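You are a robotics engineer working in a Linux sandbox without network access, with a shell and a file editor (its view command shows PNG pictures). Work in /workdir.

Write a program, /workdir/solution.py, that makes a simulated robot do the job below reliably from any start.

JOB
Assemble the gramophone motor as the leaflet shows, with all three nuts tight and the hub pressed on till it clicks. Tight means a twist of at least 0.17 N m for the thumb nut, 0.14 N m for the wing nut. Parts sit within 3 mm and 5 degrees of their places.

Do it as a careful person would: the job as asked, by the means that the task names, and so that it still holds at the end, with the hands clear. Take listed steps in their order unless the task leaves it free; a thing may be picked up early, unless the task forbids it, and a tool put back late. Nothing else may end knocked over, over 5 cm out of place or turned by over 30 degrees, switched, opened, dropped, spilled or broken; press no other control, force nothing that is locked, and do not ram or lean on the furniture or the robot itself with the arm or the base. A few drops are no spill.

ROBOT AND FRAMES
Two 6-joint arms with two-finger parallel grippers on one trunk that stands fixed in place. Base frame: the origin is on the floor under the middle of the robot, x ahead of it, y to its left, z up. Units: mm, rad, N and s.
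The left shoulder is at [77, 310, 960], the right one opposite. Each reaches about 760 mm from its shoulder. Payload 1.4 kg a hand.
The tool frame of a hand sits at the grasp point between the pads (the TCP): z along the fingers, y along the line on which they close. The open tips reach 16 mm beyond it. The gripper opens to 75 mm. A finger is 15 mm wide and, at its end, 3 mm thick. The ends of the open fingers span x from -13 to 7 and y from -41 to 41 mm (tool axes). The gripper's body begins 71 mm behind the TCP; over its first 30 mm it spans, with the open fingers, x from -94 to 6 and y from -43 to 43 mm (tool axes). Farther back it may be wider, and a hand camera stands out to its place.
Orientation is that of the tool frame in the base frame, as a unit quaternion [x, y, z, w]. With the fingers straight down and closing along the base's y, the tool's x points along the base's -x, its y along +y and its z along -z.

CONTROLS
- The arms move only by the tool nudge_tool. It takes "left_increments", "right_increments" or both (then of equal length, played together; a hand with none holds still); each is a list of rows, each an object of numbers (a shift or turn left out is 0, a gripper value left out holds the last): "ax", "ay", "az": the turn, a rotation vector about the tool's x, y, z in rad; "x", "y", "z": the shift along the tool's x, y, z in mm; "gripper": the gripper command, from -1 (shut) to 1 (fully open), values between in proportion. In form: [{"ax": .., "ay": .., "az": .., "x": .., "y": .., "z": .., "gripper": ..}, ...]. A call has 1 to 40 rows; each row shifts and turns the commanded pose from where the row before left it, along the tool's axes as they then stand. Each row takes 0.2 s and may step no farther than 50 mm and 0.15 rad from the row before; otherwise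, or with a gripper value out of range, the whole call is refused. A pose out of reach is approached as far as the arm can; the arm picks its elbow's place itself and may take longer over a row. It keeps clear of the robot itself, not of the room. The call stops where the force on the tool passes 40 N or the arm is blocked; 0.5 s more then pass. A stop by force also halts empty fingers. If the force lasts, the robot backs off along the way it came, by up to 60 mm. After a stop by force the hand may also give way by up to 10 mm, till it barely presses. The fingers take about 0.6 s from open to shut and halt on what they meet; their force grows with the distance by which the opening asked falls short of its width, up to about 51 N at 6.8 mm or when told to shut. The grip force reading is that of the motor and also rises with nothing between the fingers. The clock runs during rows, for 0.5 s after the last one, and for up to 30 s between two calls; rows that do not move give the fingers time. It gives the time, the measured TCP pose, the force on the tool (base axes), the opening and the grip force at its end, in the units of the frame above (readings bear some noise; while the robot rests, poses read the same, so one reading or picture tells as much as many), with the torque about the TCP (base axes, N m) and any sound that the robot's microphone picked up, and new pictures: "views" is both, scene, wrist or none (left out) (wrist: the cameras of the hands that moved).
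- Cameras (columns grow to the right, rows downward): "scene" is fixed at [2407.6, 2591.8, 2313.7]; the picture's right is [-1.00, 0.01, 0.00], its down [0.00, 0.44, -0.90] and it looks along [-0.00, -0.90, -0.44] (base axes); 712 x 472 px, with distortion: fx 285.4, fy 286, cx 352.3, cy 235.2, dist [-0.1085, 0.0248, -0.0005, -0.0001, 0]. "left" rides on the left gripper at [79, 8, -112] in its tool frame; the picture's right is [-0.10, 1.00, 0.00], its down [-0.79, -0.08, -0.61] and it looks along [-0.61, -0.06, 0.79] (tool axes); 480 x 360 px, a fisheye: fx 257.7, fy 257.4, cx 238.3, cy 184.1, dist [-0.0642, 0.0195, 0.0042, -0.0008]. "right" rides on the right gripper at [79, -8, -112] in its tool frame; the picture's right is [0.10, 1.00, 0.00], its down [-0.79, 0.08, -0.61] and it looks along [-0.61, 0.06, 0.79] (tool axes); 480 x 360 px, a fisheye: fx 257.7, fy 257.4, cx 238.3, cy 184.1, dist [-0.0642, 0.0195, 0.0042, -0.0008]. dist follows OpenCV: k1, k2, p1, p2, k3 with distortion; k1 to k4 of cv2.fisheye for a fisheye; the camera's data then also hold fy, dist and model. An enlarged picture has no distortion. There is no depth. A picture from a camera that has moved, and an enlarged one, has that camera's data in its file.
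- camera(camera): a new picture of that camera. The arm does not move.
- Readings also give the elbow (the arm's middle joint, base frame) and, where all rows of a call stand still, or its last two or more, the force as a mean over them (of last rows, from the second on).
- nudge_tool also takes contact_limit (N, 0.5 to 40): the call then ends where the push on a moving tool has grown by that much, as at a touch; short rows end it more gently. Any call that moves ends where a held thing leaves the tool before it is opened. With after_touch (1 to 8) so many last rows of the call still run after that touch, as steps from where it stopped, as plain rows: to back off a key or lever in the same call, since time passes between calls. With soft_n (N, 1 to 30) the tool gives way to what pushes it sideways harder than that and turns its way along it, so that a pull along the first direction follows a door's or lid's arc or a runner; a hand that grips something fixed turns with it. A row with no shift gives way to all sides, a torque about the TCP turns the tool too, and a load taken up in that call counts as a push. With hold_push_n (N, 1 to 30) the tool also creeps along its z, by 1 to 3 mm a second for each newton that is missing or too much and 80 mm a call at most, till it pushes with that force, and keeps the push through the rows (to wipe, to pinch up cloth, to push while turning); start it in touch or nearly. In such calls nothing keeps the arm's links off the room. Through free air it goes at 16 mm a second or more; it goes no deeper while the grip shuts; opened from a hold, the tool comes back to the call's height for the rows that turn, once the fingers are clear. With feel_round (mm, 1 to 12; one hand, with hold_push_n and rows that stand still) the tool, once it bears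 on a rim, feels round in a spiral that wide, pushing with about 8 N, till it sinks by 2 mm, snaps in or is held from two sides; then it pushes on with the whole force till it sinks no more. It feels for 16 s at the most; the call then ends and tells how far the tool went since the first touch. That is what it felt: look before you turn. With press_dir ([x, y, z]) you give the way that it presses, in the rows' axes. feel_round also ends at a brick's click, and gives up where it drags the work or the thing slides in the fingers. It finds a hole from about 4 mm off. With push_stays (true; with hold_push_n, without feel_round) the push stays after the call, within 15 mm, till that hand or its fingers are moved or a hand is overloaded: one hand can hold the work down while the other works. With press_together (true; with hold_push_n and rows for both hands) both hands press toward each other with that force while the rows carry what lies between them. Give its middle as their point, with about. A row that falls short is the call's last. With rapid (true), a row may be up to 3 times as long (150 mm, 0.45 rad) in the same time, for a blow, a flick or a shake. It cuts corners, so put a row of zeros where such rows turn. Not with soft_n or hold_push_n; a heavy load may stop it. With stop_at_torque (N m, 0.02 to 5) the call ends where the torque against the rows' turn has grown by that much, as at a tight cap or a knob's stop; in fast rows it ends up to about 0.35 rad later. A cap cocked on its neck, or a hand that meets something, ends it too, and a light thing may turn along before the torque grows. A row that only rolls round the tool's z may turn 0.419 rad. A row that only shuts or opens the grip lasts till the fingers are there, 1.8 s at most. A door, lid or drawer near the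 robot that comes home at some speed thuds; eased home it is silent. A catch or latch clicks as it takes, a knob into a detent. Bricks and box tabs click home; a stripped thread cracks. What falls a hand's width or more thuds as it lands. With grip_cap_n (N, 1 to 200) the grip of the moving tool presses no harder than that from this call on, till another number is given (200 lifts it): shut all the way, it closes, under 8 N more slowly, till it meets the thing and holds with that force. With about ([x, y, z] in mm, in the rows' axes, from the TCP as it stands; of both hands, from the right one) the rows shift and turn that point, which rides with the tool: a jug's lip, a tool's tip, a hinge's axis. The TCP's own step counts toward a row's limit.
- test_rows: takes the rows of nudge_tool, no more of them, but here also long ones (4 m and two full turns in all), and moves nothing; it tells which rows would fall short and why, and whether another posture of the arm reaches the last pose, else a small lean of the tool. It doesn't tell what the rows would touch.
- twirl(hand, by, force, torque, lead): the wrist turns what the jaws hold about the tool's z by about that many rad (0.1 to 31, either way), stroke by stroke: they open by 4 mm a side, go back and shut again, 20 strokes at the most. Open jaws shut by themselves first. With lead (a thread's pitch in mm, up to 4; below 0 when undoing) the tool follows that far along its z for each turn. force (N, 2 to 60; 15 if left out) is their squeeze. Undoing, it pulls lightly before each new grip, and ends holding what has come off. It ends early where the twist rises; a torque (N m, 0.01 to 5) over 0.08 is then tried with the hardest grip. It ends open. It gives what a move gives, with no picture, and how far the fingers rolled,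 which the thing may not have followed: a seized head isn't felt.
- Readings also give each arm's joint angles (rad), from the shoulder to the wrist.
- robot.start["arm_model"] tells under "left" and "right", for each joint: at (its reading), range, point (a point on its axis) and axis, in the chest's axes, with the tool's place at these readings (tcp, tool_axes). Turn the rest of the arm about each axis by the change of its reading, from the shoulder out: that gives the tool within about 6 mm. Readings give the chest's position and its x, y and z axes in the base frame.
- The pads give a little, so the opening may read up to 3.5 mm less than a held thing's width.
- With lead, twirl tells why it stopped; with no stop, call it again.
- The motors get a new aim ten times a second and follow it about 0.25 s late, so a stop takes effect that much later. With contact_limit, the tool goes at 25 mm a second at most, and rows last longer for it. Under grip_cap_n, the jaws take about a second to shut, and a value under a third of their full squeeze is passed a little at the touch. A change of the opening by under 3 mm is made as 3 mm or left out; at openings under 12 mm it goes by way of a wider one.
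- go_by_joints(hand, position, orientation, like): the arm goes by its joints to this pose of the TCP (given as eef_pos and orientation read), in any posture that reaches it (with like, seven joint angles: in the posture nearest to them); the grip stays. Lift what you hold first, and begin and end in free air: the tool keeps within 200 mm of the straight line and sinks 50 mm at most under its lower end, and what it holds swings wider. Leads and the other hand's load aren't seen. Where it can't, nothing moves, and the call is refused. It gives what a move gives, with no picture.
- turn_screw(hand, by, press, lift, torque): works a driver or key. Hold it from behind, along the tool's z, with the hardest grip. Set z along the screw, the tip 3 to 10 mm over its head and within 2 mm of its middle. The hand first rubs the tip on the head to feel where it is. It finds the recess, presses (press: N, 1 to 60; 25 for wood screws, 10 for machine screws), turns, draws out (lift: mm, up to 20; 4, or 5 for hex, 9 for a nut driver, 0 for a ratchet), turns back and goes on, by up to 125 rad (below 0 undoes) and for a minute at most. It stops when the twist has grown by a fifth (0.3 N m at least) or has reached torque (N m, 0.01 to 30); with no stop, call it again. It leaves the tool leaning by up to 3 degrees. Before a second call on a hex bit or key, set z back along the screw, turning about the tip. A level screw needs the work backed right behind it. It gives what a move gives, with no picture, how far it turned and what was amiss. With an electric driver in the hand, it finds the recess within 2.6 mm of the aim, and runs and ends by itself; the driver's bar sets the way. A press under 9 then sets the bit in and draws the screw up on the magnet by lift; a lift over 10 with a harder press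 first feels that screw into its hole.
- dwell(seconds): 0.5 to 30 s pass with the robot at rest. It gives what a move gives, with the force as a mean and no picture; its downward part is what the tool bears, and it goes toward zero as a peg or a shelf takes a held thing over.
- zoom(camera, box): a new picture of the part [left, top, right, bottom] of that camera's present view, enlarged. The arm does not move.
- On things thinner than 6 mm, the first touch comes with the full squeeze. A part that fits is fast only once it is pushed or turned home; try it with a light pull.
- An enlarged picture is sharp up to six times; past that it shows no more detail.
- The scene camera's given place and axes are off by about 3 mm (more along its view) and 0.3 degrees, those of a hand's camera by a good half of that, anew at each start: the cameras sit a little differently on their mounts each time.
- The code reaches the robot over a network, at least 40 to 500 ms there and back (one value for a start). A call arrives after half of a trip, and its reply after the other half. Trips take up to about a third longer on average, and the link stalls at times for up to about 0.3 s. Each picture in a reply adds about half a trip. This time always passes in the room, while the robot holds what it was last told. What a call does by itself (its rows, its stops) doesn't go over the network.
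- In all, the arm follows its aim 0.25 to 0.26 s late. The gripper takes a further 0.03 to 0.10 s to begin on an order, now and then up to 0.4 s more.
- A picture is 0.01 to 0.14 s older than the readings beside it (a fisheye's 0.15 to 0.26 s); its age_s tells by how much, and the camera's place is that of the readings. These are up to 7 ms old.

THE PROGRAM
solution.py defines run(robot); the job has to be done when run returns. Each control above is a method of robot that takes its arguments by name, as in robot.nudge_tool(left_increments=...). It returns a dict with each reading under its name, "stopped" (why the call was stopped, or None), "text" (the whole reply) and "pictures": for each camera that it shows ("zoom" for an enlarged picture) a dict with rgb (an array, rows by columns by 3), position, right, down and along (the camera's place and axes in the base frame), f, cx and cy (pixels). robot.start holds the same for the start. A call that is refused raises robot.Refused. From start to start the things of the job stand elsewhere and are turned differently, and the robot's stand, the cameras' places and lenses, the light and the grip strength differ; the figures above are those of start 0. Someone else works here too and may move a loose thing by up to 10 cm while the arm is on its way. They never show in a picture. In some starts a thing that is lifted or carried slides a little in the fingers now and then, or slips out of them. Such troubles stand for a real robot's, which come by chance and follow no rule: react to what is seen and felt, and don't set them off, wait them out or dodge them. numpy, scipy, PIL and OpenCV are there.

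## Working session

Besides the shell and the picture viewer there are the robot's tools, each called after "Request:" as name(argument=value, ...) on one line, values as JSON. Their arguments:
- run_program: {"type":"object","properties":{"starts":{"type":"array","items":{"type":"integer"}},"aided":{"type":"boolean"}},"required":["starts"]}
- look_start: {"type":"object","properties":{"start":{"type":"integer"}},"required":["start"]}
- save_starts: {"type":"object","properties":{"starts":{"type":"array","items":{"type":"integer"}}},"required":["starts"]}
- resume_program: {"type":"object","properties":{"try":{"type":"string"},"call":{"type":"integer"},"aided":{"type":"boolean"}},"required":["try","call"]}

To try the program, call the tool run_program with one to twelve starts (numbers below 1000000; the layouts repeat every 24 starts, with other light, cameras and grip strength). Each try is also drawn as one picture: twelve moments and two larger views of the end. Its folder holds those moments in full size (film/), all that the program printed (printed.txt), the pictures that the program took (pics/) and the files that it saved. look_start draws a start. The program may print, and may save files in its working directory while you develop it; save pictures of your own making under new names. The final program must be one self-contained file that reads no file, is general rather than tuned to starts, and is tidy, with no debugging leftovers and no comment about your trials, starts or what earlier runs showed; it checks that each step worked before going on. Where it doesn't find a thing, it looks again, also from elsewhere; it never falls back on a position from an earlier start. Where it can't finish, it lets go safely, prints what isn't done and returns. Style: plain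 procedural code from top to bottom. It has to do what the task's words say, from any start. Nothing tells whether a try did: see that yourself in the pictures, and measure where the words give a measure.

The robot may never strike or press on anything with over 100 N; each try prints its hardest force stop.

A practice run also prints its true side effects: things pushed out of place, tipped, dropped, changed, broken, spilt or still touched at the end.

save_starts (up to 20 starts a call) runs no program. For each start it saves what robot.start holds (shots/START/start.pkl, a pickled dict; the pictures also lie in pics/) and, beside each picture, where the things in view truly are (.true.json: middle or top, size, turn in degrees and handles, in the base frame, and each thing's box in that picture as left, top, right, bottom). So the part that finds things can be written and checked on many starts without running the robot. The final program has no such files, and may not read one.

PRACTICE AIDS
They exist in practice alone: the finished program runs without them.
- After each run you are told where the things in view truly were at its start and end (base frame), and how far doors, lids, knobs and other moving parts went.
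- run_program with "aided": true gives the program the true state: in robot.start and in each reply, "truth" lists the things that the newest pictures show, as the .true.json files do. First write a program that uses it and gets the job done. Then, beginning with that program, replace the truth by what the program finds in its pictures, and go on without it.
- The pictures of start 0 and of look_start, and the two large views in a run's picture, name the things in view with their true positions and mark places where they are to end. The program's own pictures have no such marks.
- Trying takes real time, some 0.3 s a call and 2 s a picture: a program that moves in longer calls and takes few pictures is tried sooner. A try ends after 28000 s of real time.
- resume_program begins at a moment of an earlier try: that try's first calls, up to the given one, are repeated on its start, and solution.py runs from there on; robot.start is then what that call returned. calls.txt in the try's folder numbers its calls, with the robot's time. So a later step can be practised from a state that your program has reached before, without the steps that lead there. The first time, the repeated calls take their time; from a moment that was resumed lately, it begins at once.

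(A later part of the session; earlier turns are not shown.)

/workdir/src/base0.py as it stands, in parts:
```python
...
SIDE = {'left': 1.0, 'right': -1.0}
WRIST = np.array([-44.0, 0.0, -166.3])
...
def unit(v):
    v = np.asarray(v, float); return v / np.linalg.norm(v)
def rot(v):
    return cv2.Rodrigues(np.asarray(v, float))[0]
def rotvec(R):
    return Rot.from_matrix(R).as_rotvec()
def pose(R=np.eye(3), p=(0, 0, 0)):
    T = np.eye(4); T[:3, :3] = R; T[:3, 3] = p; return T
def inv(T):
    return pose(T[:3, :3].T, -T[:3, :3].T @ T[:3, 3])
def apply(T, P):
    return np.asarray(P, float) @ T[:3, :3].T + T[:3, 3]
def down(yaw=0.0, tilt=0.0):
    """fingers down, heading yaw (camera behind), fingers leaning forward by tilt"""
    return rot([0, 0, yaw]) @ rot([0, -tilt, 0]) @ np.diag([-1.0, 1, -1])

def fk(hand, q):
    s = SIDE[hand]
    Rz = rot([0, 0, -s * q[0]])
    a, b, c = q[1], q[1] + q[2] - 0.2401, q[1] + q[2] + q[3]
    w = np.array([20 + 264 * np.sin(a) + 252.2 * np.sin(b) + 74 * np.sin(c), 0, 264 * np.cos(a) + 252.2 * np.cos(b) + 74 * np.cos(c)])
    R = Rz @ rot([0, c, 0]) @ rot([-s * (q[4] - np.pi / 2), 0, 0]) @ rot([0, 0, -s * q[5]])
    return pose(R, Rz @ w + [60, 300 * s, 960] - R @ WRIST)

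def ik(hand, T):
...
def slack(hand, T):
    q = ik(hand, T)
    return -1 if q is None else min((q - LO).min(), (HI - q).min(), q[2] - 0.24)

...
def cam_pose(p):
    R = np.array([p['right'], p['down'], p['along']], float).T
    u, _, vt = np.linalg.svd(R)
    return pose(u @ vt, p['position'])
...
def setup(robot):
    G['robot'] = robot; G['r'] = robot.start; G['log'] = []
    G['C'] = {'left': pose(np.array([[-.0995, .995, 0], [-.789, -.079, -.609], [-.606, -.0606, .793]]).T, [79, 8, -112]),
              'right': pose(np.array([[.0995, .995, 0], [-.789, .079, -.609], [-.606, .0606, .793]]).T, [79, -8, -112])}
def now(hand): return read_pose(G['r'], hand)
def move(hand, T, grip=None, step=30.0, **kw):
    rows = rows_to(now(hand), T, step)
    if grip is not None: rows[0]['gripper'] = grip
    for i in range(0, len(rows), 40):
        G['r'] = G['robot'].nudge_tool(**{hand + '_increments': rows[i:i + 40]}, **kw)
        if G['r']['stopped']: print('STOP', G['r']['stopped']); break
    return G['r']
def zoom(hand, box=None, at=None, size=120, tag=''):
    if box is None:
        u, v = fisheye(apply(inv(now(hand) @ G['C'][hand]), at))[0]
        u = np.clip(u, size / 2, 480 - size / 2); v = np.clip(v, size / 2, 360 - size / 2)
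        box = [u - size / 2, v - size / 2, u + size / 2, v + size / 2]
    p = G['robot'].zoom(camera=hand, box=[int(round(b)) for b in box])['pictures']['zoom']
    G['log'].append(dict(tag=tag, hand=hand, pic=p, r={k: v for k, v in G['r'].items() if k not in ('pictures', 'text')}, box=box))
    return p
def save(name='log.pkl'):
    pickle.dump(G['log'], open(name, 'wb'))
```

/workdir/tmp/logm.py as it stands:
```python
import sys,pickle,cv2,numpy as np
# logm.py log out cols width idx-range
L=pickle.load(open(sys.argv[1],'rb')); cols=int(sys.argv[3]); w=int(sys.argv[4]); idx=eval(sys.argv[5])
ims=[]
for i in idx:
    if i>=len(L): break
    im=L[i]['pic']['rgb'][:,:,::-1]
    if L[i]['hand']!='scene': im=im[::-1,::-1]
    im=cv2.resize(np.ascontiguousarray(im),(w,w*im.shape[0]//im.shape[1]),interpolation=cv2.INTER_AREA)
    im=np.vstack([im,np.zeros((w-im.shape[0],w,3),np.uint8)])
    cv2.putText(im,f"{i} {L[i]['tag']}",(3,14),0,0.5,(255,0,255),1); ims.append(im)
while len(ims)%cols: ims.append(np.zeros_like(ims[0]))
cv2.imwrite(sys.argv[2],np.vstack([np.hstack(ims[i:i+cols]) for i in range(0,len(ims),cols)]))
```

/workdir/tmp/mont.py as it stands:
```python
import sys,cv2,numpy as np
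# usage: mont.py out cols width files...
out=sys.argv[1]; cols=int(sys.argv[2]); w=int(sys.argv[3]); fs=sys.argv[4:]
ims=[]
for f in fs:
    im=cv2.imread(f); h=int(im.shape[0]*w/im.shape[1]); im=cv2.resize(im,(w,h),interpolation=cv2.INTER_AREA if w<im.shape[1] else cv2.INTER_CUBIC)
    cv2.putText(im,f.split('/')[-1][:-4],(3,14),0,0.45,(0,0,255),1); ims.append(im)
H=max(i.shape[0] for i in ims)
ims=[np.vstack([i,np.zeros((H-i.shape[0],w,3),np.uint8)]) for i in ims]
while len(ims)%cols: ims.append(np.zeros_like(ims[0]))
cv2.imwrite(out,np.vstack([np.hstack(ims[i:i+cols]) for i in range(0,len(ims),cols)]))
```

```bash
cd /workdir; cat > src/eng0.py <<'E'
from scipy.spatial import ConvexHull

def shape():
    return dict(rods=[], hulls=[], rings=[], lines=[], limbs=[])
def add_rod(m, x, y, r, z0, z1, top=True, foot=True, limb=True, rtop=None):
    m['rods'].append((x, y, min(r, rtop or r), z0, z1))
    if limb: m['limbs'].append((x, y, r, rtop or r, z0, z1))
    if top: m['rings'].append((x, y, z1, rtop or r))
    if foot: m['rings'].append((x, y, z0, r))
def add_ring(m, x, y, z, r): m['rings'].append((x, y, z, r))
def add_loop(m, pts):
    pts = np.asarray(pts, float)
    m['lines'] += list(zip(pts, np.roll(pts, -1, 0)))
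def add_prism(m, base, rise, edges=True, uprights=True):
    base = np.asarray(base, float); top = base + rise
    m['hulls'].append(np.unique(np.round(ConvexHull(np.vstack([base, top])).equations, 5), axis=0))
    if edges:
        add_loop(m, base); add_loop(m, top)
        if uprights: m['lines'] += list(zip(base, top))
def rect(x0, x1, y0, y1, z):
    return [(x0, y0, z), (x1, y0, z), (x1, y1, z), (x0, y1, z)]

def outline(m, eye, step, counts=None):
    P, D, cn = [], [], []
    def count(length):
        n = max(2, int(length / step)) if counts is None else counts[len(cn)]
        cn.append(n); return n
    for x, y, z, r in m['rings']:
        n = count(max(2 * np.pi * r, 8 * step)); a = (np.arange(n) + 0.5) * 2 * np.pi / n
        P.append(np.c_[x + r * np.cos(a), y + r * np.sin(a), np.full(n, z)]); D.append(np.c_[-np.sin(a), np.cos(a), np.zeros(n)])
    lines = list(m['lines'])
    for x, y, r0, r1, z0, z1 in m['limbs']:
        d = np.hypot(eye[0] - x, eye[1] - y); k = (r0 + (r1 - r0) * (eye[2] - z0) / (z1 - z0)) / max(d, 1e-6)
        if abs(k) < 0.98 or counts is not None or True:
            for s in (1, -1):
                a = np.arctan2(eye[1] - y, eye[0] - x) + s * np.arccos(np.clip(k, -0.98, 0.98))
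                c = np.array([np.cos(a), np.sin(a)])
                lines.append((np.r_[(x, y) + r0 * c, z0], np.r_[(x, y) + r1 * c, z1]))
    for a, b in lines:
        L = np.linalg.norm(b - a); n = count(L); t = (np.arange(n)[:, None] + 0.5) / n
        P.append(a + t * (b - a)); D.append(np.tile((b - a) / L, (n, 1)))
    return np.vstack(P), np.vstack(D), cn

def hidden(m, eye, P, inset=0.25):
    """which of the points P are hidden from eye by the solid m (all in m's frame)"""
    V = eye - P; out = np.zeros(len(P), bool)
    if m['rods']:
        x, y, r, z0, z1 = np.array(m['rods']).T
        px, py = P[:, :1] - x, P[:, 1:2] - y
        a = (V[:, :2] ** 2).sum(1)[:, None] + 1e-9; b = px * V[:, :1] + py * V[:, 1:2]
        disc = b * b - a * (px * px + py * py - (r - inset) ** 2); root = np.sqrt(np.maximum(disc, 0))
        vz = V[:, 2:] + 1e-9; ta, tb = (z0 + inset / 2 - P[:, 2:]) / vz, (z1 - inset / 2 - P[:, 2:]) / vz
        lo = np.maximum(np.maximum((-b - root) / a, np.minimum(ta, tb)), 0)
        hi = np.minimum(np.minimum((-b + root) / a, np.maximum(ta, tb)), 1)
        out |= ((disc > 0) & (lo < hi)).any(1)
    for E in m['hulls']:
        f = P @ E[:, :3].T + E[:, 3] + inset; g = V @ E[:, :3].T + 1e-9; t = -f / g
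        out |= np.maximum(np.where(g < 0, t, 0).max(1), 0) < np.minimum(np.where(g > 0, t, 1).min(1), 1)
    return out

def prepare(pic, blur=1.0):
    img = cv2.GaussianBlur(pic['rgb'].astype(np.float32), (0, 0), blur)
    gx, gy = (cv2.Sobel(img, -1, dx, 1 - dx, scale=0.125) for dx in (1, 0))
    noise = np.median(np.sqrt((gx * gx + gy * gy).sum(2)))
    return dict(rgb=pic['rgb'], img=img, gx=gx, gy=gy, noise=noise, f=pic['f'], c=np.array([pic['cx'], pic['cy']]), T=cam_pose(pic))
def project(view, Q):
    return view['f'] * Q[:, :2] / Q[:, 2:] + view['c']
def normals(Q, E):
    t = E[:, :2] * Q[:, 2:] - Q[:, :2] * E[:, 2:]
    n = np.c_[-t[:, 1], t[:, 0]]
    return n / (np.linalg.norm(n, axis=1)[:, None] + 1e-9)
def profiles(view, uv, n, reach):
    """edge strength 0..1 and raw gradient along each normal"""
    s = np.arange(-reach - 1, reach + 2)
    t = np.c_[-n[:, 1], n[:, 0]]
    gx = gy = 0
    for k in (-1.5, 0, 1.5):
        g = (uv[:, None] + s[None, :, None] * n[:, None] + k * t[:, None]).astype(np.float32)
        gx = gx + cv2.remap(view['gx'], g, None, cv2.INTER_LINEAR) / 3; gy = gy + cv2.remap(view['gy'], g, None, cv2.INTER_LINEAR) / 3
    gn = ((gx * n[:, None, :1] + gy * n[:, None, 1:]) ** 2).sum(2); al = (gx * gx + gy * gy).sum(2) + 1e-6
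    mag = np.sqrt(gn)
    a, b, c = mag[:, :-2], mag[:, 1:-1], mag[:, 2:]
    peak = (b > a) & (b >= c)
    off = s[1:-1] + 0.5 * (a - c) / np.minimum(a - 2 * b + c, -1e-6) * peak
    k = 1.5 + 2.5 * view['noise']
    return off, peak * (b * b / (b * b + k * k)) * (gn / al)[:, 1:-1] ** 4
def visible(view, m, T, others=(), px=4.0):
    """T: camera<-model"""
    eye = inv(T)[:3, 3]
    P, D, cn = outline(m, eye, px * max(T[2, 3], 90) / view['f'])
    Q = apply(T, P); ok = Q[:, 2] > 20
    uv = project(view, np.where(ok[:, None], Q, 1)); h, w = view['rgb'].shape[:2]
    ok &= (uv > 3).all(1) & (uv[:, 0] < w - 4) & (uv[:, 1] < h - 4)
    for mm, TT in [(m, T)] + list(others):
        Ti = inv(TT); i = np.flatnonzero(ok)
        ok[i] = ~hidden(mm, Ti[:3, 3], apply(Ti, Q[i]))
    return P, D, ok, cn
def twist(x):
    return pose(rot(x[3:]), x[:3])
def match(view, Q, E, sigma):
    uv, n = project(view, Q), normals(Q, E)
    off, w = profiles(view, uv, n, int(np.ceil(2.5 * sigma)))
    w = w * np.exp(-0.5 * (off / sigma) ** 2); j = w.argmax(1); i = np.arange(len(j))
    return uv, n, off[i, j], w[i, j]
def refine(view, m, T, others=(), sigmas=(6, 4, 3, 2, 1.5, 1, 1), prior=(20, 0.2)):
    T0 = T
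    for sg in sigmas:
        P, D, ok, _ = visible(view, m, T, others)
        if ok.sum() < 8: return T, 0
        P, D = P[ok], D[ok]
        Q, E = apply(T, P), D @ T[:3, :3].T
        uv, n, r, w = match(view, Q, E, sg)
        g = view['f'] / Q[:, 2:] * np.c_[n, -(n * Q[:, :2]).sum(1) / Q[:, 2]] @ T[:3, :3]
        J = np.c_[g, np.cross(P, g)]
        W = np.diag(np.repeat(1 / np.array(prior) ** 2, 3)); d = inv(T) @ T0
        x = np.linalg.solve(J.T @ (J * w[:, None]) / sg ** 2 + W, J.T @ (w * r) / sg ** 2 + W @ np.r_[d[:3, 3], rotvec(d[:3, :3])])
        T = T @ twist(x)
    return T, w.mean()
def edge_maps(view, spread):
    key = ('maps', spread)
    if key not in view:
        al = (view['gx'] ** 2 + view['gy'] ** 2).sum(2) + 1e-6; k = 1.5 + 2.5 * view['noise']; maps = []
        for a in np.arange(12) * np.pi / 12:
            gn = ((view['gx'] * np.float32(np.cos(a)) + view['gy'] * np.float32(np.sin(a))) ** 2).sum(2)
            s = gn / (gn + 4 * k * k) * (gn / al) ** 4
            if spread: s = cv2.dilate(s, cv2.getStructuringElement(cv2.MORPH_ELLIPSE, (2 * spread + 1,) * 2))
            maps.append(cv2.GaussianBlur(s, (0, 0), 0.6 * spread + 0.5))
        view[key] = np.array(maps)
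    return view[key]
def slide(view, m, T, reach, others=(), spread=2):
    """best image shift of the model within reach pixels"""
    P, D, ok, _ = visible(view, m, T, others, px=6)
    if ok.sum() < 8: return T, 0
    Q = apply(T, P[ok]); uv = np.round(project(view, Q)).astype(int); n = normals(Q, D[ok] @ T[:3, :3].T)
    k = np.round(np.arctan2(n[:, 1], n[:, 0]) / np.pi * 12).astype(int) % 12
    M = np.pad(edge_maps(view, spread), ((0, 0), (reach, reach), (reach, reach)))
    S = sum(M[a, v:v + 2 * reach + 1, u:u + 2 * reach + 1] for (u, v), a in zip(uv, k)) / len(k)
    v, u = np.unravel_index(S.argmax(), S.shape)
    c = Q.mean(0); a = unit(c); b = unit(c / c[2] + [(u - reach) / view['f'], (v - reach) / view['f'], 0])
    return pose(rot(np.cross(a, b))) @ T, S.max()
def draw(view, items, others=(), k=2):
    im = cv2.resize(view['rgb'][:, :, ::-1].copy(), None, fx=k, fy=k, interpolation=cv2.INTER_CUBIC)
    for i, (m, T) in enumerate(items):
        P, D, ok, _ = visible(view, m, T, [o for j, o in enumerate(items) if j != i] + list(others))
        if not ok.any(): continue
        uv, n, r, w = match(view, apply(T, P[ok]), D[ok] @ T[:3, :3].T, 1.0)
        for p, ww in zip(uv, w):
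            cv2.circle(im, tuple(np.round(((p + 0.5) * k - 0.5) * 8).astype(int)), 7, (0, 255, 0) if ww > 0.3 else (255, 0, 255), -1, cv2.LINE_AA, 3)
    return im
E
cat > tmp/geo.py <<'E'
import sys; sys.path.insert(0,'/workdir/src')
exec(open('/workdir/src/base0.py').read()); exec(open('/workdir/src/eng0.py').read())
from scipy.optimize import least_squares
def sheet(ims,cols,out,w=None):
    w=w or ims[0].shape[1]
    ims=[cv2.resize(i,(w,w*i.shape[0]//i.shape[1]),interpolation=cv2.INTER_AREA) for i in ims]
    H=max(i.shape[0] for i in ims); ims=[np.vstack([i,np.zeros((H-i.shape[0],w,3),np.uint8)]) for i in ims]
    while len(ims)%cols: ims.append(np.zeros_like(ims[0]))
    cv2.imwrite(out,np.vstack([np.hstack(ims[i:i+cols]) for i in range(0,len(ims),cols)]))
def bundle(build,g,free,views,Ts,others=None,sigmas=(4,3,2,1.5,1,1),fixpose=False,gs=2.0,group=None):
    """fit geometry params g[free] and poses; views sharing a group index share a pose"""
    others=others or [()]*len(views); g0=dict(g); group=group or list(range(len(views)))
    ng=max(group)+1
    for sg in sigmas:
        m=build(g); rows=[];rhs=[]
        ms=[build({**g,k:g[k]+0.01}) for k in free]
        for i,(v,T) in enumerate(zip(views,Ts)):
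            P,D,ok,cn=visible(v,m,T,others[i],px=3); eye=inv(T)[:3,3]
            if ok.sum()<5: continue
            Q=apply(T,P[ok]); uv,n,r,w=match(v,Q,D[ok]@T[:3,:3].T,sg)
            gg=v['f']/Q[:,2:]*np.c_[n,-(n*Q[:,:2]).sum(1)/Q[:,2]]@T[:3,:3]
            J=np.zeros((len(Q),len(free)+6*ng))
            for j,mm in enumerate(ms): J[:,j]=((outline(mm,eye,1,cn)[0][ok]-P[ok])*gg).sum(1)/0.01
            if not fixpose: J[:,len(free)+6*group[i]:len(free)+6*group[i]+6]=np.c_[gg,np.cross(P[ok],gg)]
            rows.append(J*np.sqrt(w)[:,None]/sg); rhs.append(r*np.sqrt(w)/sg)
        J=np.vstack(rows); r=np.concatenate(rhs)
        W=np.r_[np.full(len(free),1/gs**2),np.tile([1/25,1/25,1/25,400,400,400],ng)]
        b=J.T@r; b[:len(free)]+=W[:len(free)]*np.array([g0[k]-g[k] for k in free])
        H=J.T@J+np.diag(W); x=np.linalg.solve(H,b)
        for j,k in enumerate(free): g[k]+=x[j]
        for i in range(len(Ts)): Ts[i]=Ts[i]@twist(x[len(free)+6*group[i]:len(free)+6*group[i]+6])
    sd=np.sqrt(np.diag(np.linalg.inv(H)))
    print(' '.join(f'{k}={g[k]:.2f}({sd[j]:.2f})' for j,k in enumerate(free)))
    return g,Ts
def bed(g):
    m=shape(); z=g['zt']
    add_prism(m,rect(-55,55,-120,120,0),[0,0,z],edges=False)
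    add_loop(m,rect(-g['hx'],g['hx'],-g['hy'],g['hy'],z-0.5))
    add_loop(m,rect(g['lx0'],g['lx1'],g['ly0'],g['ly1'],z+0.1))
    for y,r,h,c,rt in ((100,g['rs'],g['hs'],g['cs'],g['rts']),(-100,g['rs'],g['hs'],g['cs'],g['rts']),(g['ya'],g['ra'],g['ha'],g['ca'],g['rta']),(g['y2'],g['r2'],g['h2'],g['c2'],g['rt2']),(g['y3'],g['r3'],g['h3'],g['c2'],g['rt3'])):
        add_rod(m,0,y,r,z,h-c,top=False,foot=False); add_rod(m,0,y,r,h-c,h,rtop=rt,foot=False)
    for y,r in ((g['ya'],g['wa']),(g['y2'],g['w2']),(g['y3'],g['w3'])): add_rod(m,0,y,r,z,g['zw'],foot=False,limb=False)
    add_rod(m,0,g['yb'],g['rb'],z,g['hb']); add_ring(m,0,g['yb'],g['hb'],g['rbh'])
    for y in (g['yp1'],g['yp2']):
        add_rod(m,g['xp'],y,g['rp'],z,g['hp']-1.5,top=False); add_rod(m,g['xp'],y,g['rp'],g['hp']-1.5,g['hp'],rtop=g['rtp'])
    return m
E
cat > tmp/g1.py <<'E'
exec(open('/workdir/tmp/geo.py').read())
L=pickle.load(open('runs/007_start1/log.pkl','rb'))
g=dict(zt=14,hx=55,hy=120,lx0=-52,lx1=-38,ly0=0,ly1=100,rs=3,hs=103,cs=1,rts=2,ya=50,ra=4,ha=105,ca=1,rta=3,y2=5,r2=3,h2=84,c2=2,rt2=1.5,y3=-59,r3=2.5,h3=84,rt3=1,wa=8,w2=7,w3=7,zw=15,yb=-31,rb=8,hb=34,rbh=3.3,xp=-31,yp1=-46,yp2=-72,rp=2.5,hp=23,rtp=1.2)
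B=pose(np.eye(3),[465,-35,752]); m=bed(g)
idx=[0]+list(range(3,19)); V=[prepare(L[i]['pic']) for i in idx]; Ts=[]
for i,v in zip(idx,V):
    T=inv(v['T'])@B
    if i>0 and i%2==0: T=Ts[-1]
    else:
        best=(None,-1)
        for a in np.radians([-6,-4,-2,0,2,4,6]):
            T1,s=slide(v,m,pose(rot([0,0,a]))@T,40); T1,s=refine(v,m,T1,sigmas=(8,8,6,6,4,4,3,2,1.5,1))
            if s>best[1]: best=(T1,s)
        T=best[0]; d=inv(T@inv(B))@inv(v['T']); print(i,round(best[1],2),np.round(np.degrees(rotvec(d[:3,:3])),1),np.round(inv(T@inv(B))[:3,3]-v['T'][:3,3],1))
    Ts.append(T)
group=[0]+[1+k//2 for k in range(16)]
for it in range(2): g,Ts=bundle(bed,g,list(g),V,Ts,group=group)
pickle.dump((g,Ts),open('tmp/bedfit.pkl','wb'))
m=bed(g); sheet([draw(V[k],[(m,Ts[k])]) for k in (1,4,6,9,12,15)],3,'tmp/a.png',640)
E
time python3 tmp/g1.py
```

```text
0 0.58 [-0.1 -0.9 -0.1] [ -7.9   4.1 -13.7]
3 0.52 [-1.  -0.9  4.4] [-0.8 -7.4 -4.1]
5 0.55 [-2.9 -1.5  3.6] [ 6.9 -4.5 -1.9]
7 0.55 [-2.2 -1.7  4.7] [10.   2.1  1.5]
9 0.57 [-4.4 -0.6  2.6] [ 4.1 -5.4  0.3]
11 0.58 [ 0.3 -1.6 -2.9] [-1.9  1.4 -6.4]
13 0.56 [ 1.5 -2.  -2.4] [ 2.   1.7 -4.2]
15 0.62 [ 1.3 -2.4 -2.6] [ 1.  -3.4  2.6]
17 0.64 [ 2.2 -2.2 -1.7] [-1.3  2.2 -4.8]
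zt=14.63(0.65) hx=55.00(2.00) hy=120.00(2.00) lx0=-52.05(0.04) lx1=-37.89(0.03) ly0=-0.05(0.06) ly1=99.99(0.10) rs=2.98(0.01) hs=101.65(0.66) cs=1.74(0.31) rts=1.95(0.05) ya=50.01(0.02) ra=3.94(0.01) ha=103.57(0.65) ca=1.80(0.23) rta=2.92(0.05) y2=5.00(0.03) r2=2.95(0.01) h2=83.63(0.65) c2=1.97(0.17) rt2=1.22(0.06) y3=-59.00(0.03) r3=2.40(0.01) h3=83.61(0.66) rt3=0.98(0.08) wa=7.91(0.03) w2=6.92(0.03) w3=6.30(0.03) zw=16.69(0.65) yb=-31.05(0.03) rb=7.85(0.02) hb=34.47(0.65) rbh=3.59(0.03) xp=-31.01(0.05) yp1=-46.05(0.06) yp2=-72.02(0.07) rp=2.23(0.03) hp=23.74(0.66) rtp=1.38(0.05)
zt=14.63(0.65) hx=55.00(2.00) hy=120.00(2.00) lx0=-52.05(0.04) lx1=-37.89(0.03) ly0=-0.05(0.06) ly1=99.99(0.10) rs=2.98(0.01) hs=101.65(0.66) cs=1.76(0.31) rts=1.95(0.05) ya=50.01(0.02) ra=3.94(0.01) ha=103.57(0.65) ca=1.82(0.23) rta=2.92(0.05) y2=5.00(0.03) r2=2.95(0.01) h2=83.62(0.65) c2=1.96(0.17) rt2=1.21(0.06) y3=-59.00(0.03) r3=2.40(0.01) h3=83.61(0.66) rt3=0.98(0.08) wa=7.91(0.03) w2=6.92(0.03) w3=6.30(0.03) zw=16.69(0.65) yb=-31.05(0.03) rb=7.85(0.02) hb=34.47(0.65) rbh=3.59(0.03) xp=-31.01(0.05) yp1=-46.05(0.06) yp2=-72.02(0.07) rp=2.23(0.03) hp=23.74(0.66) rtp=1.39(0.05)
real	0m23.223s
user	0m23.998s
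sys	0m0.527s
```

View /workdir/tmp/a.png

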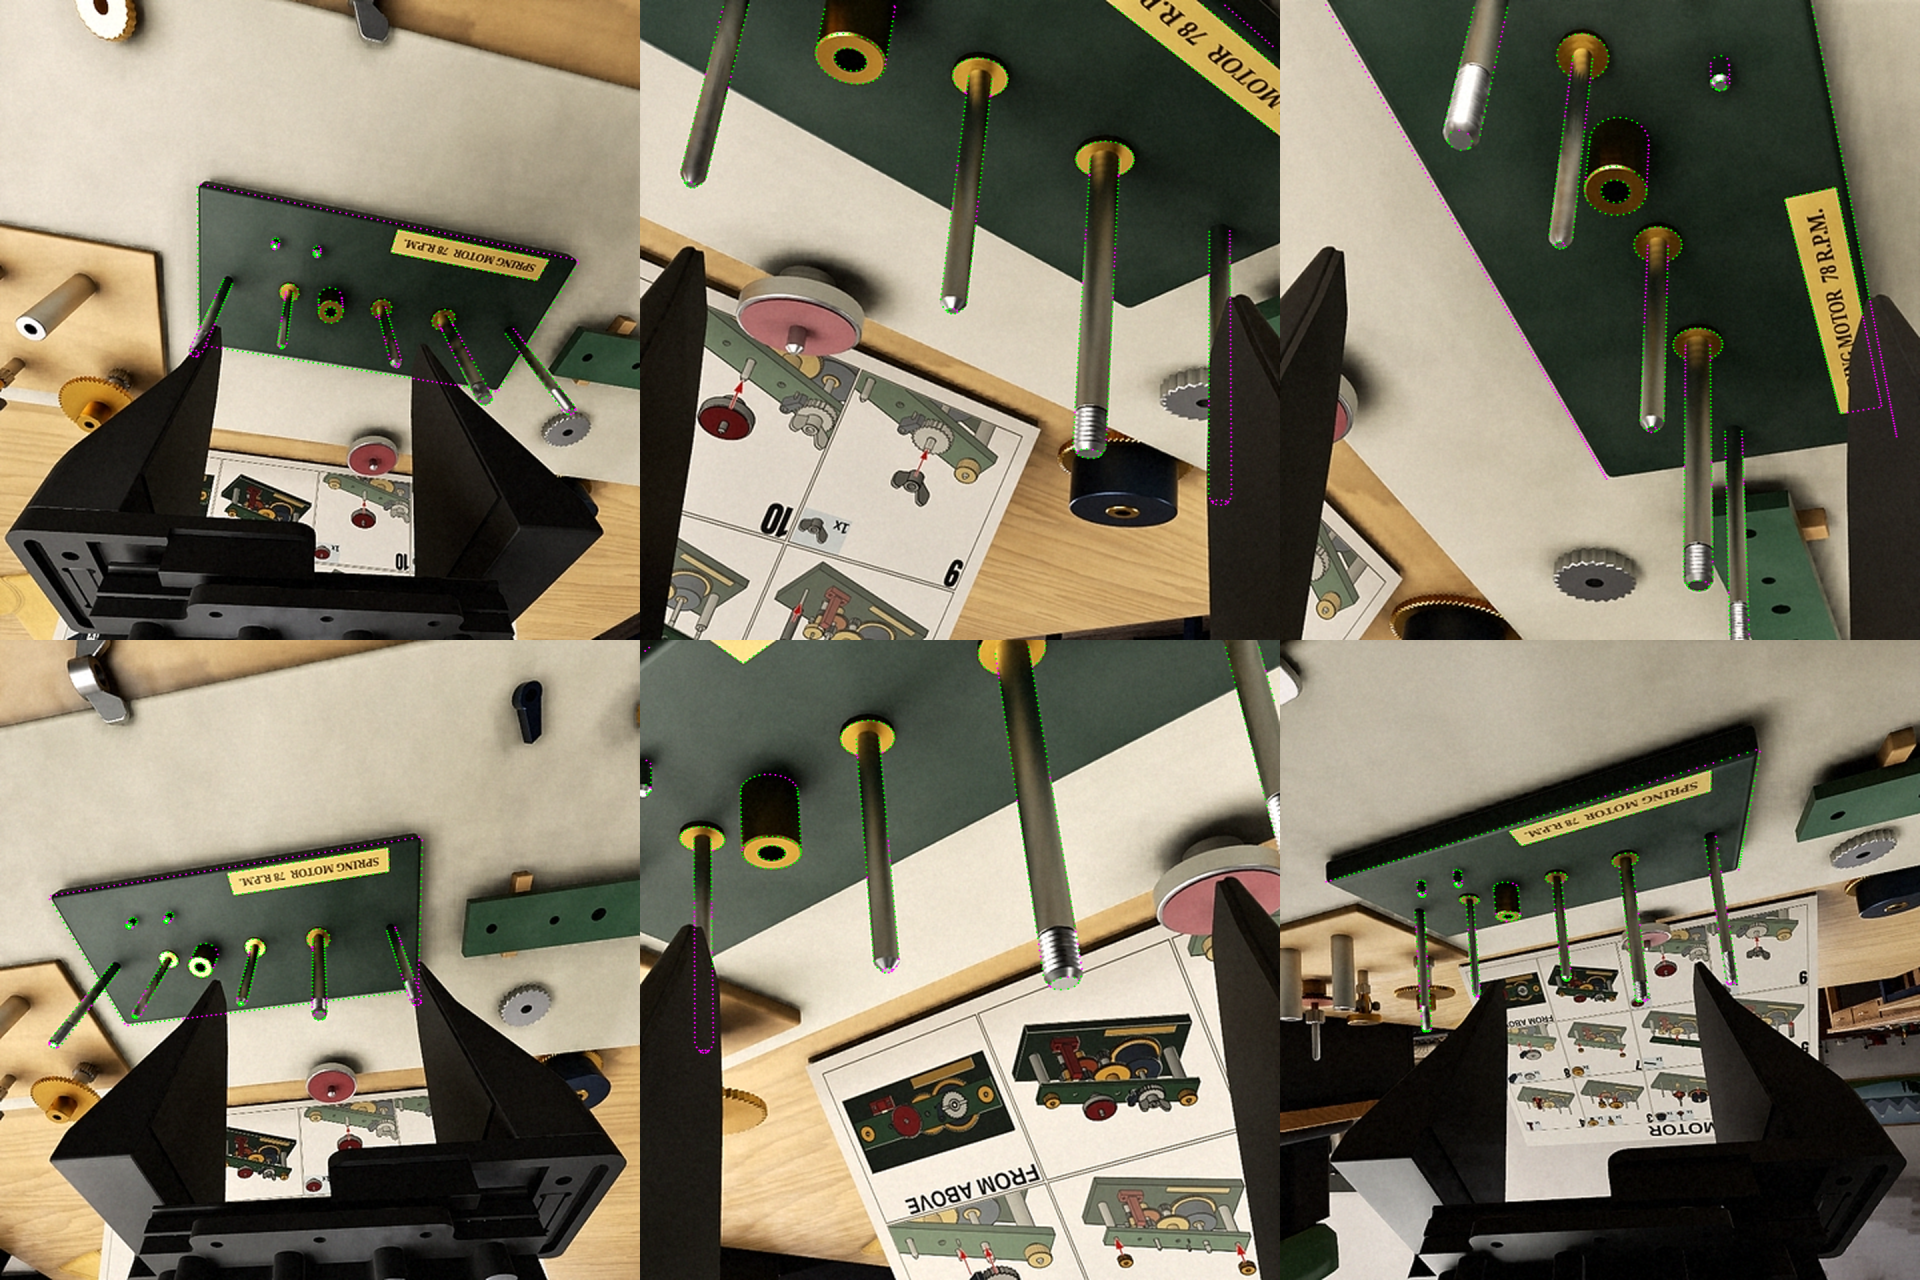

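```bash
cd /workdir
cat > src/exp3.py <<'E'
def run(robot):
    setup(robot)
    d=np.radians; rng=np.random.default_rng(1)
    Y=robot.start['truth']
    Y0=[t for t in Y if t['name']=='motor bridge'][0]['centre'][1]-268
    for h in ('left','right'):
        move(h,pose(down(0,0),[330,380*SIDE[h],980]))
    for h in ('left','right'):
        n=0
        while n<22:
            yaw=rng.uniform(-110,110)-SIDE[h]*35; tilt=rng.uniform(-15,40)
            R=down(d(yaw),d(tilt))@rot([rng.uniform(-.3,.3),0,0]); ray=R@unit([-.61,0,.79])
            T=pose(R,np.array([465,Y0,790])+rng.uniform(-1,1,3)*[50,90,0]-ray*rng.uniform(100,220))
            if slack(h,T)<0.1 or T[2,3]<900 or apply(T,[-94,0,-71])[2]<900 or apply(T,[95,0,-112])[2]<880 or apply(T,[95,0,-112])[0]>600 or T[0,3]>540: continue
            A=now(h); w=rotvec(A[:3,:3].T@R)
            if min(slack(h,pose(A[:3,:3]@rot(w*t),A[:3,3]+t*(T[:3,3]-A[:3,3]))) for t in np.linspace(0,1,12))<0.03: continue
            if max(abs(ik(h,T)-ik(h,A))[[5]])>2.5: continue
            move(h,T,grip=1); zoom(h,[110,20,370,280],tag='cal'); n+=1
        move(h,pose(down(0,0),[330,380*SIDE[h],980]))
    if 'motor bed' in [t['name'] for t in Y] and Y0==65:
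        h='right'
        for yaw,tilt,pos,at in ((100,40,[560,Y0-400,815],[570,Y0-335,800]),(75,42,[540,Y0-420,810],[570,Y0-290,795]),(60,42,[440,Y0-400,805],[495,Y0-325,790]),(100,15,[490,Y0-390,850],[495,Y0-325,790]),
              (0,45,[430,Y0-230,860],[570,Y0-185,790]),(-10,45,[430,Y0-225,860],[570,Y0-265,790])):
            T=pose(down(d(yaw),d(tilt)),pos)
            if slack(h,T)<0: print('skip',yaw); continue
            hi=now(h); hi[2,3]=max(hi[2,3],900); move(h,hi); hi=T.copy(); hi[2,3]=900; move(h,hi); move(h,T)
            zoom(h,at=at,size=130,tag='peg')
    save()
E
cat src/base0.py src/exp3.py > solution.py
```

```text
(no output)
```

Request:
run_program(starts=[18,9], aided=true)

```text
start 18: the program ran to its end; ended at 171 s after 112 calls; force stops 0; side effects: none; picture: runs/008_start18/film.png
truly, at the start (base frame, mm): spring barrel middle [570.0, 251.0, 768.0], turned 135.0 degrees; second wheel middle [570.0, -120.0, 788.0], turned -90.0 degrees; turntable spindle middle [570.0, -270.0, 805.0], turned -90.0 degrees; governor middle [570.0, -200.0, 789.0], turned -90.0 degrees; speed brake middle [498.0, -260.0, 790.0], turned -90.0 degrees; pillar middle [490.0, -135.0, 791.0], turned -90.0 degrees; pillar middle [490.0, -195.0, 791.0], turned -90.0 degrees; motor bridge middle [475.0, 333.0, 771.0], turned -90.0 degrees; pawl middle [341.0, -26.0, 757.0], turned 169.0 degrees; ratchet wheel middle [623.0, 359.0, 756.0], turned -59.0 degrees; thumb nut middle [384.0, 243.0, 759.0], turned 156.0 degrees; thumb nut middle [364.0, -216.0, 759.0], turned 149.0 degrees; wing nut middle [352.0, 143.0, 760.0], turned -11.0 degrees; turntable hub middle [616.0, 149.0, 768.0], turned 69.0 degrees; motor bed middle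 [465.0, 65.0, 804.0], turned -90.0 degrees; repair board middle [475.0, 65.0, 746.0], turned -90.0 degrees
truly, at the end (base frame, mm): spring barrel middle [570.0, 251.0, 768.0], turned 135.0 degrees; second wheel middle [570.0, -120.0, 788.0], turned -90.0 degrees; turntable spindle middle [570.0, -270.0, 805.0], turned -90.0 degrees; governor middle [570.0, -200.0, 789.0], turned -90.0 degrees; speed brake middle [498.0, -260.0, 790.0], turned -90.0 degrees; pillar middle [490.0, -135.0, 791.0], turned -90.0 degrees; pillar middle [490.0, -195.0, 791.0], turned -90.0 degrees; motor bridge middle [475.0, 333.0, 771.0], turned -90.0 degrees; pawl middle [341.0, -26.0, 757.0], turned 169.0 degrees; thumb nut middle [384.0, 243.0, 759.0], turned 156.0 degrees; thumb nut middle [364.0, -216.0, 759.0], turned 149.0 degrees; wing nut middle [352.0, 143.0, 760.0], turned -11.0 degrees; turntable hub middle [616.0, 149.0, 768.0], turned 69.0 degrees; peg board middle [530.0, -195.0, 767.0], turned -90.0 degrees; motor bed middle [465.0, 65.0, 804.0], turned -90.0 degrees; repair board middle [475.0, 65.0, 746.0], turned -90.0 degrees
skip 100

start 9: the program ran to its end; ended at 149 s after 92 calls; force stops 0; side effects: none; picture: runs/008_start9/film.png
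truly, at the start (base frame, mm): spring barrel middle [570.0, 165.0, 768.0], turned -90.0 degrees; second wheel middle [570.0, -220.0, 788.0], turned -90.0 degrees; turntable spindle middle [570.0, -370.0, 805.0], turned -90.0 degrees; governor middle [570.0, -300.0, 789.0], turned -90.0 degrees; speed brake middle [497.0, -360.0, 790.0], turned -90.0 degrees; pillar middle [490.0, -235.0, 791.0], turned -90.0 degrees; pillar middle [490.0, -295.0, 791.0], turned -90.0 degrees; motor bridge middle [475.0, 233.0, 771.0], turned -90.0 degrees; pawl middle [370.0, 135.0, 757.0], turned 3.0 degrees; ratchet wheel middle [745.0, 270.0, 744.0], turned 108.0 degrees; thumb nut middle [395.0, -352.0, 759.0], turned 158.0 degrees; thumb nut middle [314.0, 136.0, 750.0], turned 12.0 degrees; wing nut middle [354.0, -177.0, 760.0], turned -125.0 degrees; turntable hub middle [613.0, 49.0, 768.0], turned -24.0 degrees; motor bed middle [465.0, -35.0, 804.0], turned -90.0 degrees; bridge rest middle [475.0, 233.0, 757.0], turned -90.0 degrees
truly, at the end (base frame, mm): spring barrel middle [570.0, 165.0, 768.0], turned -90.0 degrees; second wheel middle [570.0, -220.0, 788.0], turned -90.0 degrees; turntable spindle middle [570.0, -370.0, 805.0], turned -90.0 degrees; governor middle [570.0, -300.0, 789.0], turned -90.0 degrees; speed brake middle [497.0, -360.0, 790.0], turned -90.0 degrees; pillar middle [490.0, -235.0, 791.0], turned -90.0 degrees; pillar middle [490.0, -295.0, 791.0], turned -90.0 degrees; motor bridge middle [475.0, 233.0, 771.0], turned -90.0 degrees; pawl middle [370.0, 135.0, 757.0], turned 3.0 degrees; ratchet wheel middle [745.0, 270.0, 744.0], turned 108.0 degrees; thumb nut middle [395.0, -352.0, 759.0], turned 158.0 degrees; thumb nut middle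 [314.0, 136.0, 750.0], turned 12.0 degrees; wing nut middle [354.0, -177.0, 760.0], turned -125.0 degrees; turntable hub middle [613.0, 49.0, 768.0], turned -24.0 degrees; bridge rest middle [475.0, 233.0, 757.0], turned -90.0 degrees; peg board middle [530.0, -295.0, 767.0], turned -90.0 degrees
```

```bash
cd /workdir; cat >> tmp/geo.py <<'E'
def bed_model():
    m=shape()
    add_prism(m,rect(-54,54,-119,119,0),[0,0,15],edges=False)
    add_loop(m,rect(-52,-38,0,100,16.05))
    for y,r,h,c,rt in ((100,3,103,1.5,2),(-100,3,103,1.5,2),(50,4,105,1.6,2.95),(5,3,85,2,1.2),(-59,2.45,85,2,1)):
        add_rod(m,0,y,r,16,h-c,top=False,foot=False); add_rod(m,0,y,r,h-c,h,rtop=rt,foot=False)
    for y,r in ((50,7.95),(5,6.95),(-59,6.35)): add_rod(m,0,y,r,16,18,foot=False,limb=False)
    add_rod(m,0,-31,7.9,16,35.9); add_ring(m,0,-31,35.9,3.6)
    for y in (-46,-72):
        add_rod(m,-31,y,2.25,16,23.6,top=False); add_rod(m,-31,y,2.25,23.6,25.1,rtop=1.4)
    add_loop(m,rect(-54.5,54.5,-119.5,119.5,15.4))
    return m
def acquire(v,m,T,reach=45,others=()):
    best=(None,-1)
    for a in np.radians([-6,-3,0,3,6]):
        T1,s=slide(v,m,pose(rot([0,0,a]))@T,reach,others); T1,s=refine(v,m,T1,others,sigmas=(8,8,6,6,4,4,3,2,1.5,1,1))
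        if s>best[1]: best=(T1,s)
    return best
E
cat > tmp/k1.py <<'E'
exec(open('/workdir/tmp/geo.py').read())
m=bed_model(); out={}
for s,Y0 in ((18,65),(9,-35)):
    L=pickle.load(open(f'runs/008_start{s}/log.pkl','rb')); B=pose(np.eye(3),[465,Y0,752])
    d=pickle.load(open(f'shots/{s}/start.pkl','rb'))
    for h in SIDE:
        am=d['arm_model'][h]; C=inv(fk(h,np.delete(am['at'],2)))@cam_pose(d['pictures'][h]); D=[]
        for e in L:
            if e['tag']!='cal' or e['hand']!=h: continue
            v=prepare(e['pic']); T,sc=acquire(v,m,inv(v['T'])@B)
            D.append((ik(h,v['T']@inv(C)),B@inv(T),sc,v['T']))
        out[s,h]=(C,D); print(s,h,np.round([x[2] for x in D],2))
pickle.dump(out,open('tmp/kin.pkl','wb'))
E
python3 tmp/k1.py
cat > tmp/k2.py <<'E'
exec(open('/workdir/tmp/geo.py').read())
out=pickle.load(open('tmp/kin.pkl','rb'))
np.set_printoptions(precision=2,suppress=True,linewidth=200)
def grav(h,q):
    # gravity torque per joint (N m), rough link masses
    def U(q):
        T=fk(h,q); a,b=q[1],q[1]+q[2]-0.2401
        ze=264*np.cos(a); zw=ze+252*np.cos(b)
        return 9.81e-3*(1.2*ze/2+0.9*(ze+zw)/2+0.4*zw+0.4*apply(T,WRIST)[2]+0.8*apply(T,[-40,0,-100])[2])
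    return np.array([-(U(q+1e-4*np.eye(6)[j])-U(q-1e-4*np.eye(6)[j]))/2e-4 for j in range(6)])
for key,(C,D) in out.items():
    h=key[1]; D=[d for d in D if d[2]>0.42]
    tau=[grav(h,d[0]) for d in D]
    prev=[D[max(i-1,0)][0] for i in range(len(D))]
    for name in ('none','off','off+mount','off+mount+sag','off+mount+sag+base','off+mount+sag+base+lash','off+mount+sag+base+gain'):
        def res(x,full=False):
            r=[]
            for (q,Tc,sc,_),t,qp in zip(D,tau,prev):
                qq=q.copy(); 
                if 'off' in name: qq+=x[:6]*0.01
                if 'sag' in name: qq+=x[12:18]*0.01*t
                if 'lash' in name: qq+=x[24:30]*0.01*np.sign(q-qp)
                if 'gain' in name: qq+=x[24:30]*0.01*(q-D[0][0])
                T=fk(h,qq)@C
                if 'mount' in name: T=T@twist(x[6:12]*[1,1,1,.003,.003,.003])
                if 'base' in name: T=pose(p=[60,300*SIDE[h],960])@twist(x[18:24]*[1,1,1,.003,.003,.003])@pose(p=[-60,-300*SIDE[h],-960])@T
                r.append(np.r_[apply(T,[0,0,150])-apply(Tc,[0,0,150]),np.degrees(rotvec(T[:3,:3]@Tc[:3,:3].T))*3])
            r=np.array(r)
            return r if full else np.r_[r.ravel(),x*0.1]
        x=least_squares(res,np.zeros(30),loss='soft_l1').x; r=res(x,True)
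        print(key,name,len(D),'rms',np.sqrt((r**2).mean(0))/[1,1,1,3,3,3])
        if name in('off+mount+sag','off+mount+sag+base+lash'): print('    off deg',np.degrees(x[:6]*.01),'mount',x[6:12],'sag',x[12:18],'base',x[18:24],'lash',x[24:])
E
python3 tmp/k2.py
```

```text
18 left [0.54 0.57 0.43 0.57 0.48 0.66 0.57 0.56 0.52 0.57 0.55 0.53 0.47 0.58
 0.6  0.43 0.57 0.44 0.36 0.47 0.54 0.66]
18 right [0.55 0.62 0.46 0.54 0.39 0.63 0.46 0.48 0.57 0.61 0.45 0.56 0.58 0.53
 0.57 0.58 0.48 0.44 0.51 0.45 0.62 0.5 ]
9 left [0.54 0.57 0.48 0.57 0.47 0.66 0.56 0.58 0.48 0.54 0.4  0.61 0.57 0.47
 0.49 0.56 0.48 0.5  0.59 0.57 0.66 0.56]
9 right [0.5  0.49 0.52 0.46 0.51 0.54 0.56 0.56 0.43 0.4  0.5  0.53 0.49 0.46
 0.44 0.46 0.54 0.22 0.49 0.43 0.52 0.44]
(18, 'left') none 21 rms [2.97 1.3  3.38 0.65 1.14 2.9 ]
(18, 'left') off 21 rms [0.93 1.31 3.34 0.35 0.39 0.21]
(18, 'left') off+mount 21 rms [0.89 1.1  3.24 0.33 0.3  0.25]
(18, 'left') off+mount+sag 21 rms [0.86 1.11 3.11 0.34 0.3  0.23]
    off deg [ 0.32 -1.43 -0.37 -2.06 -0.08 -2.48] mount [ 0.4   1.03 -1.33 -0.99 -1.73 -0.  ] sag [ 0.    0.1   0.88 -0.22  0.07  7.37] base [0. 0. 0. 0. 0. 0.] lash [0. 0. 0. 0. 0. 0.]
(18, 'left') off+mount+sag+base 21 rms [0.8  0.99 2.49 0.32 0.35 0.26]
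(18, 'left') off+mount+sag+base+lash 21 rms [0.79 0.71 2.48 0.31 0.35 0.25]
    off deg [-0.26 -0.49  0.93 -1.51 -1.12 -2.88] mount [ 0.81  1.09 -1.63 -1.11 -1.99 -0.19] sag [-0.    0.14  0.04  0.49 -1.2   6.45] base [-3.38 -0.1  -2.31  3.33 -5.71  0.14] lash [-0.21 -0.01 -0.05 -0.11 -0.03 -0.24]
(18, 'left') off+mount+sag+base+gain 21 rms [0.84 0.98 2.46 0.32 0.35 0.22]
(18, 'right') none 21 rms [5.4  1.31 2.08 1.41 0.89 4.83]
(18, 'right') off 21 rms [1.83 1.82 3.03 0.28 0.37 0.26]
(18, 'right') off+mount 21 rms [1.14 1.28 2.46 0.23 0.37 0.26]
(18, 'right') off+mount+sag 21 rms [1.03 1.12 1.74 0.31 0.35 0.25]
    off deg [ 0.47 -3.24 -0.55 -2.29  0.52  5.01] mount [ 0.11 -1.18 -2.94 -2.53 -0.51  2.16] sag [ 0.    0.33  1.15 -0.28  2.21  2.56] base [0. 0. 0. 0. 0. 0.] lash [0. 0. 0. 0. 0. 0.]
(18, 'right') off+mount+sag+base 21 rms [0.69 0.82 1.14 0.17 0.17 0.22]
(18, 'right') off+mount+sag+base+lash 21 rms [0.7  0.62 1.09 0.17 0.16 0.18]
    off deg [ 0.15  0.26  0.38 -1.35 -0.39  4.9 ] mount [ 0.04 -1.56 -0.76 -0.52 -0.1   2.47] sag [-0.    0.15 -0.04  1.2   3.6  -0.14] base [-5.86 -4.46 -1.21  0.45 -9.72  0.08] lash [-0.17 -0.05 -0.07 -0.14 -0.02  0.06]
(18, 'right') off+mount+sag+base+gain 21 rms [0.64 0.72 1.02 0.16 0.16 0.25]
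(9, 'left') none 21 rms [2.28 7.61 4.79 0.75 1.42 0.7 ]
(9, 'left') off 21 rms [1.79 1.09 3.76 0.36 0.47 0.2 ]
(9, 'left') off+mount 21 rms [1.4  1.08 3.68 0.32 0.31 0.21]
(9, 'left') off+mount+sag 21 rms [1.42 1.04 3.63 0.32 0.34 0.2 ]
    off deg [-0.67  0.12 -0.24  0.76 -0.27 -0.  ] mount [ 0.86 -0.86 -2.05 -2.69  0.2  -0.27] sag [0.   0.07 0.14 1.53 0.54 1.55] base [0. 0. 0. 0. 0. 0.] lash [0. 0. 0. 0. 0. 0.]
(9, 'left') off+mount+sag+base 21 rms [1.05 0.85 2.6  0.44 0.33 0.22]
(9, 'left') off+mount+sag+base+lash 21 rms [0.92 0.62 2.51 0.42 0.35 0.24]
    off deg [-0.51  1.07 -0.27 -0.78 -1.72  0.34] mount [ 0.74 -2.01 -0.89 -1.57 -0.47 -0.97] sag [0.   0.17 0.71 0.56 3.93 2.33] base [  3.27   2.36   7.84   0.89 -13.13   0.27] lash [-0.18 -0.02  0.07  0.09  0.11 -0.14]
(9, 'left') off+mount+sag+base+gain 21 rms [0.99 0.88 2.47 0.41 0.33 0.22]
(9, 'right') none 20 rms [2.85 7.94 3.03 3.95 0.75 2.11]
(9, 'right') off 20 rms [1.95 2.66 1.74 0.39 0.32 0.23]
(9, 'right') off+mount 20 rms [1.74 2.63 1.76 0.3  0.24 0.24]
(9, 'right') off+mount+sag 20 rms [1.36 1.89 1.26 0.25 0.31 0.24]
    off deg [ 0.58  2.62 -4.26  3.18  3.25 -1.64] mount [-1.32 -0.75  0.01 -2.07  0.56  0.01] sag [ 0.   -0.2   0.58  2.56 -4.82  2.59] base [0. 0. 0. 0. 0. 0.] lash [0. 0. 0. 0. 0. 0.]
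(9, 'right') off+mount+sag+base 20 rms [0.72 0.53 0.72 0.17 0.14 0.21]
(9, 'right') off+mount+sag+base+lash 20 rms [0.65 0.5  0.69 0.16 0.14 0.2 ]
    off deg [ 0.64  1.02  1.03  1.44  2.56 -1.51] mount [-1.87 -1.87 -1.82 -1.6   1.19  0.86] sag [-0.    0.06  0.02  2.39  3.91  1.04] base [  9.51   4.34   2.46   1.36 -11.01   0.34] lash [-0.15  0.05  0.09  0.16 -0.04 -0.11]
(9, 'right') off+mount+sag+base+gain 20 rms [0.65 0.48 0.71 0.15 0.13 0.24]
```

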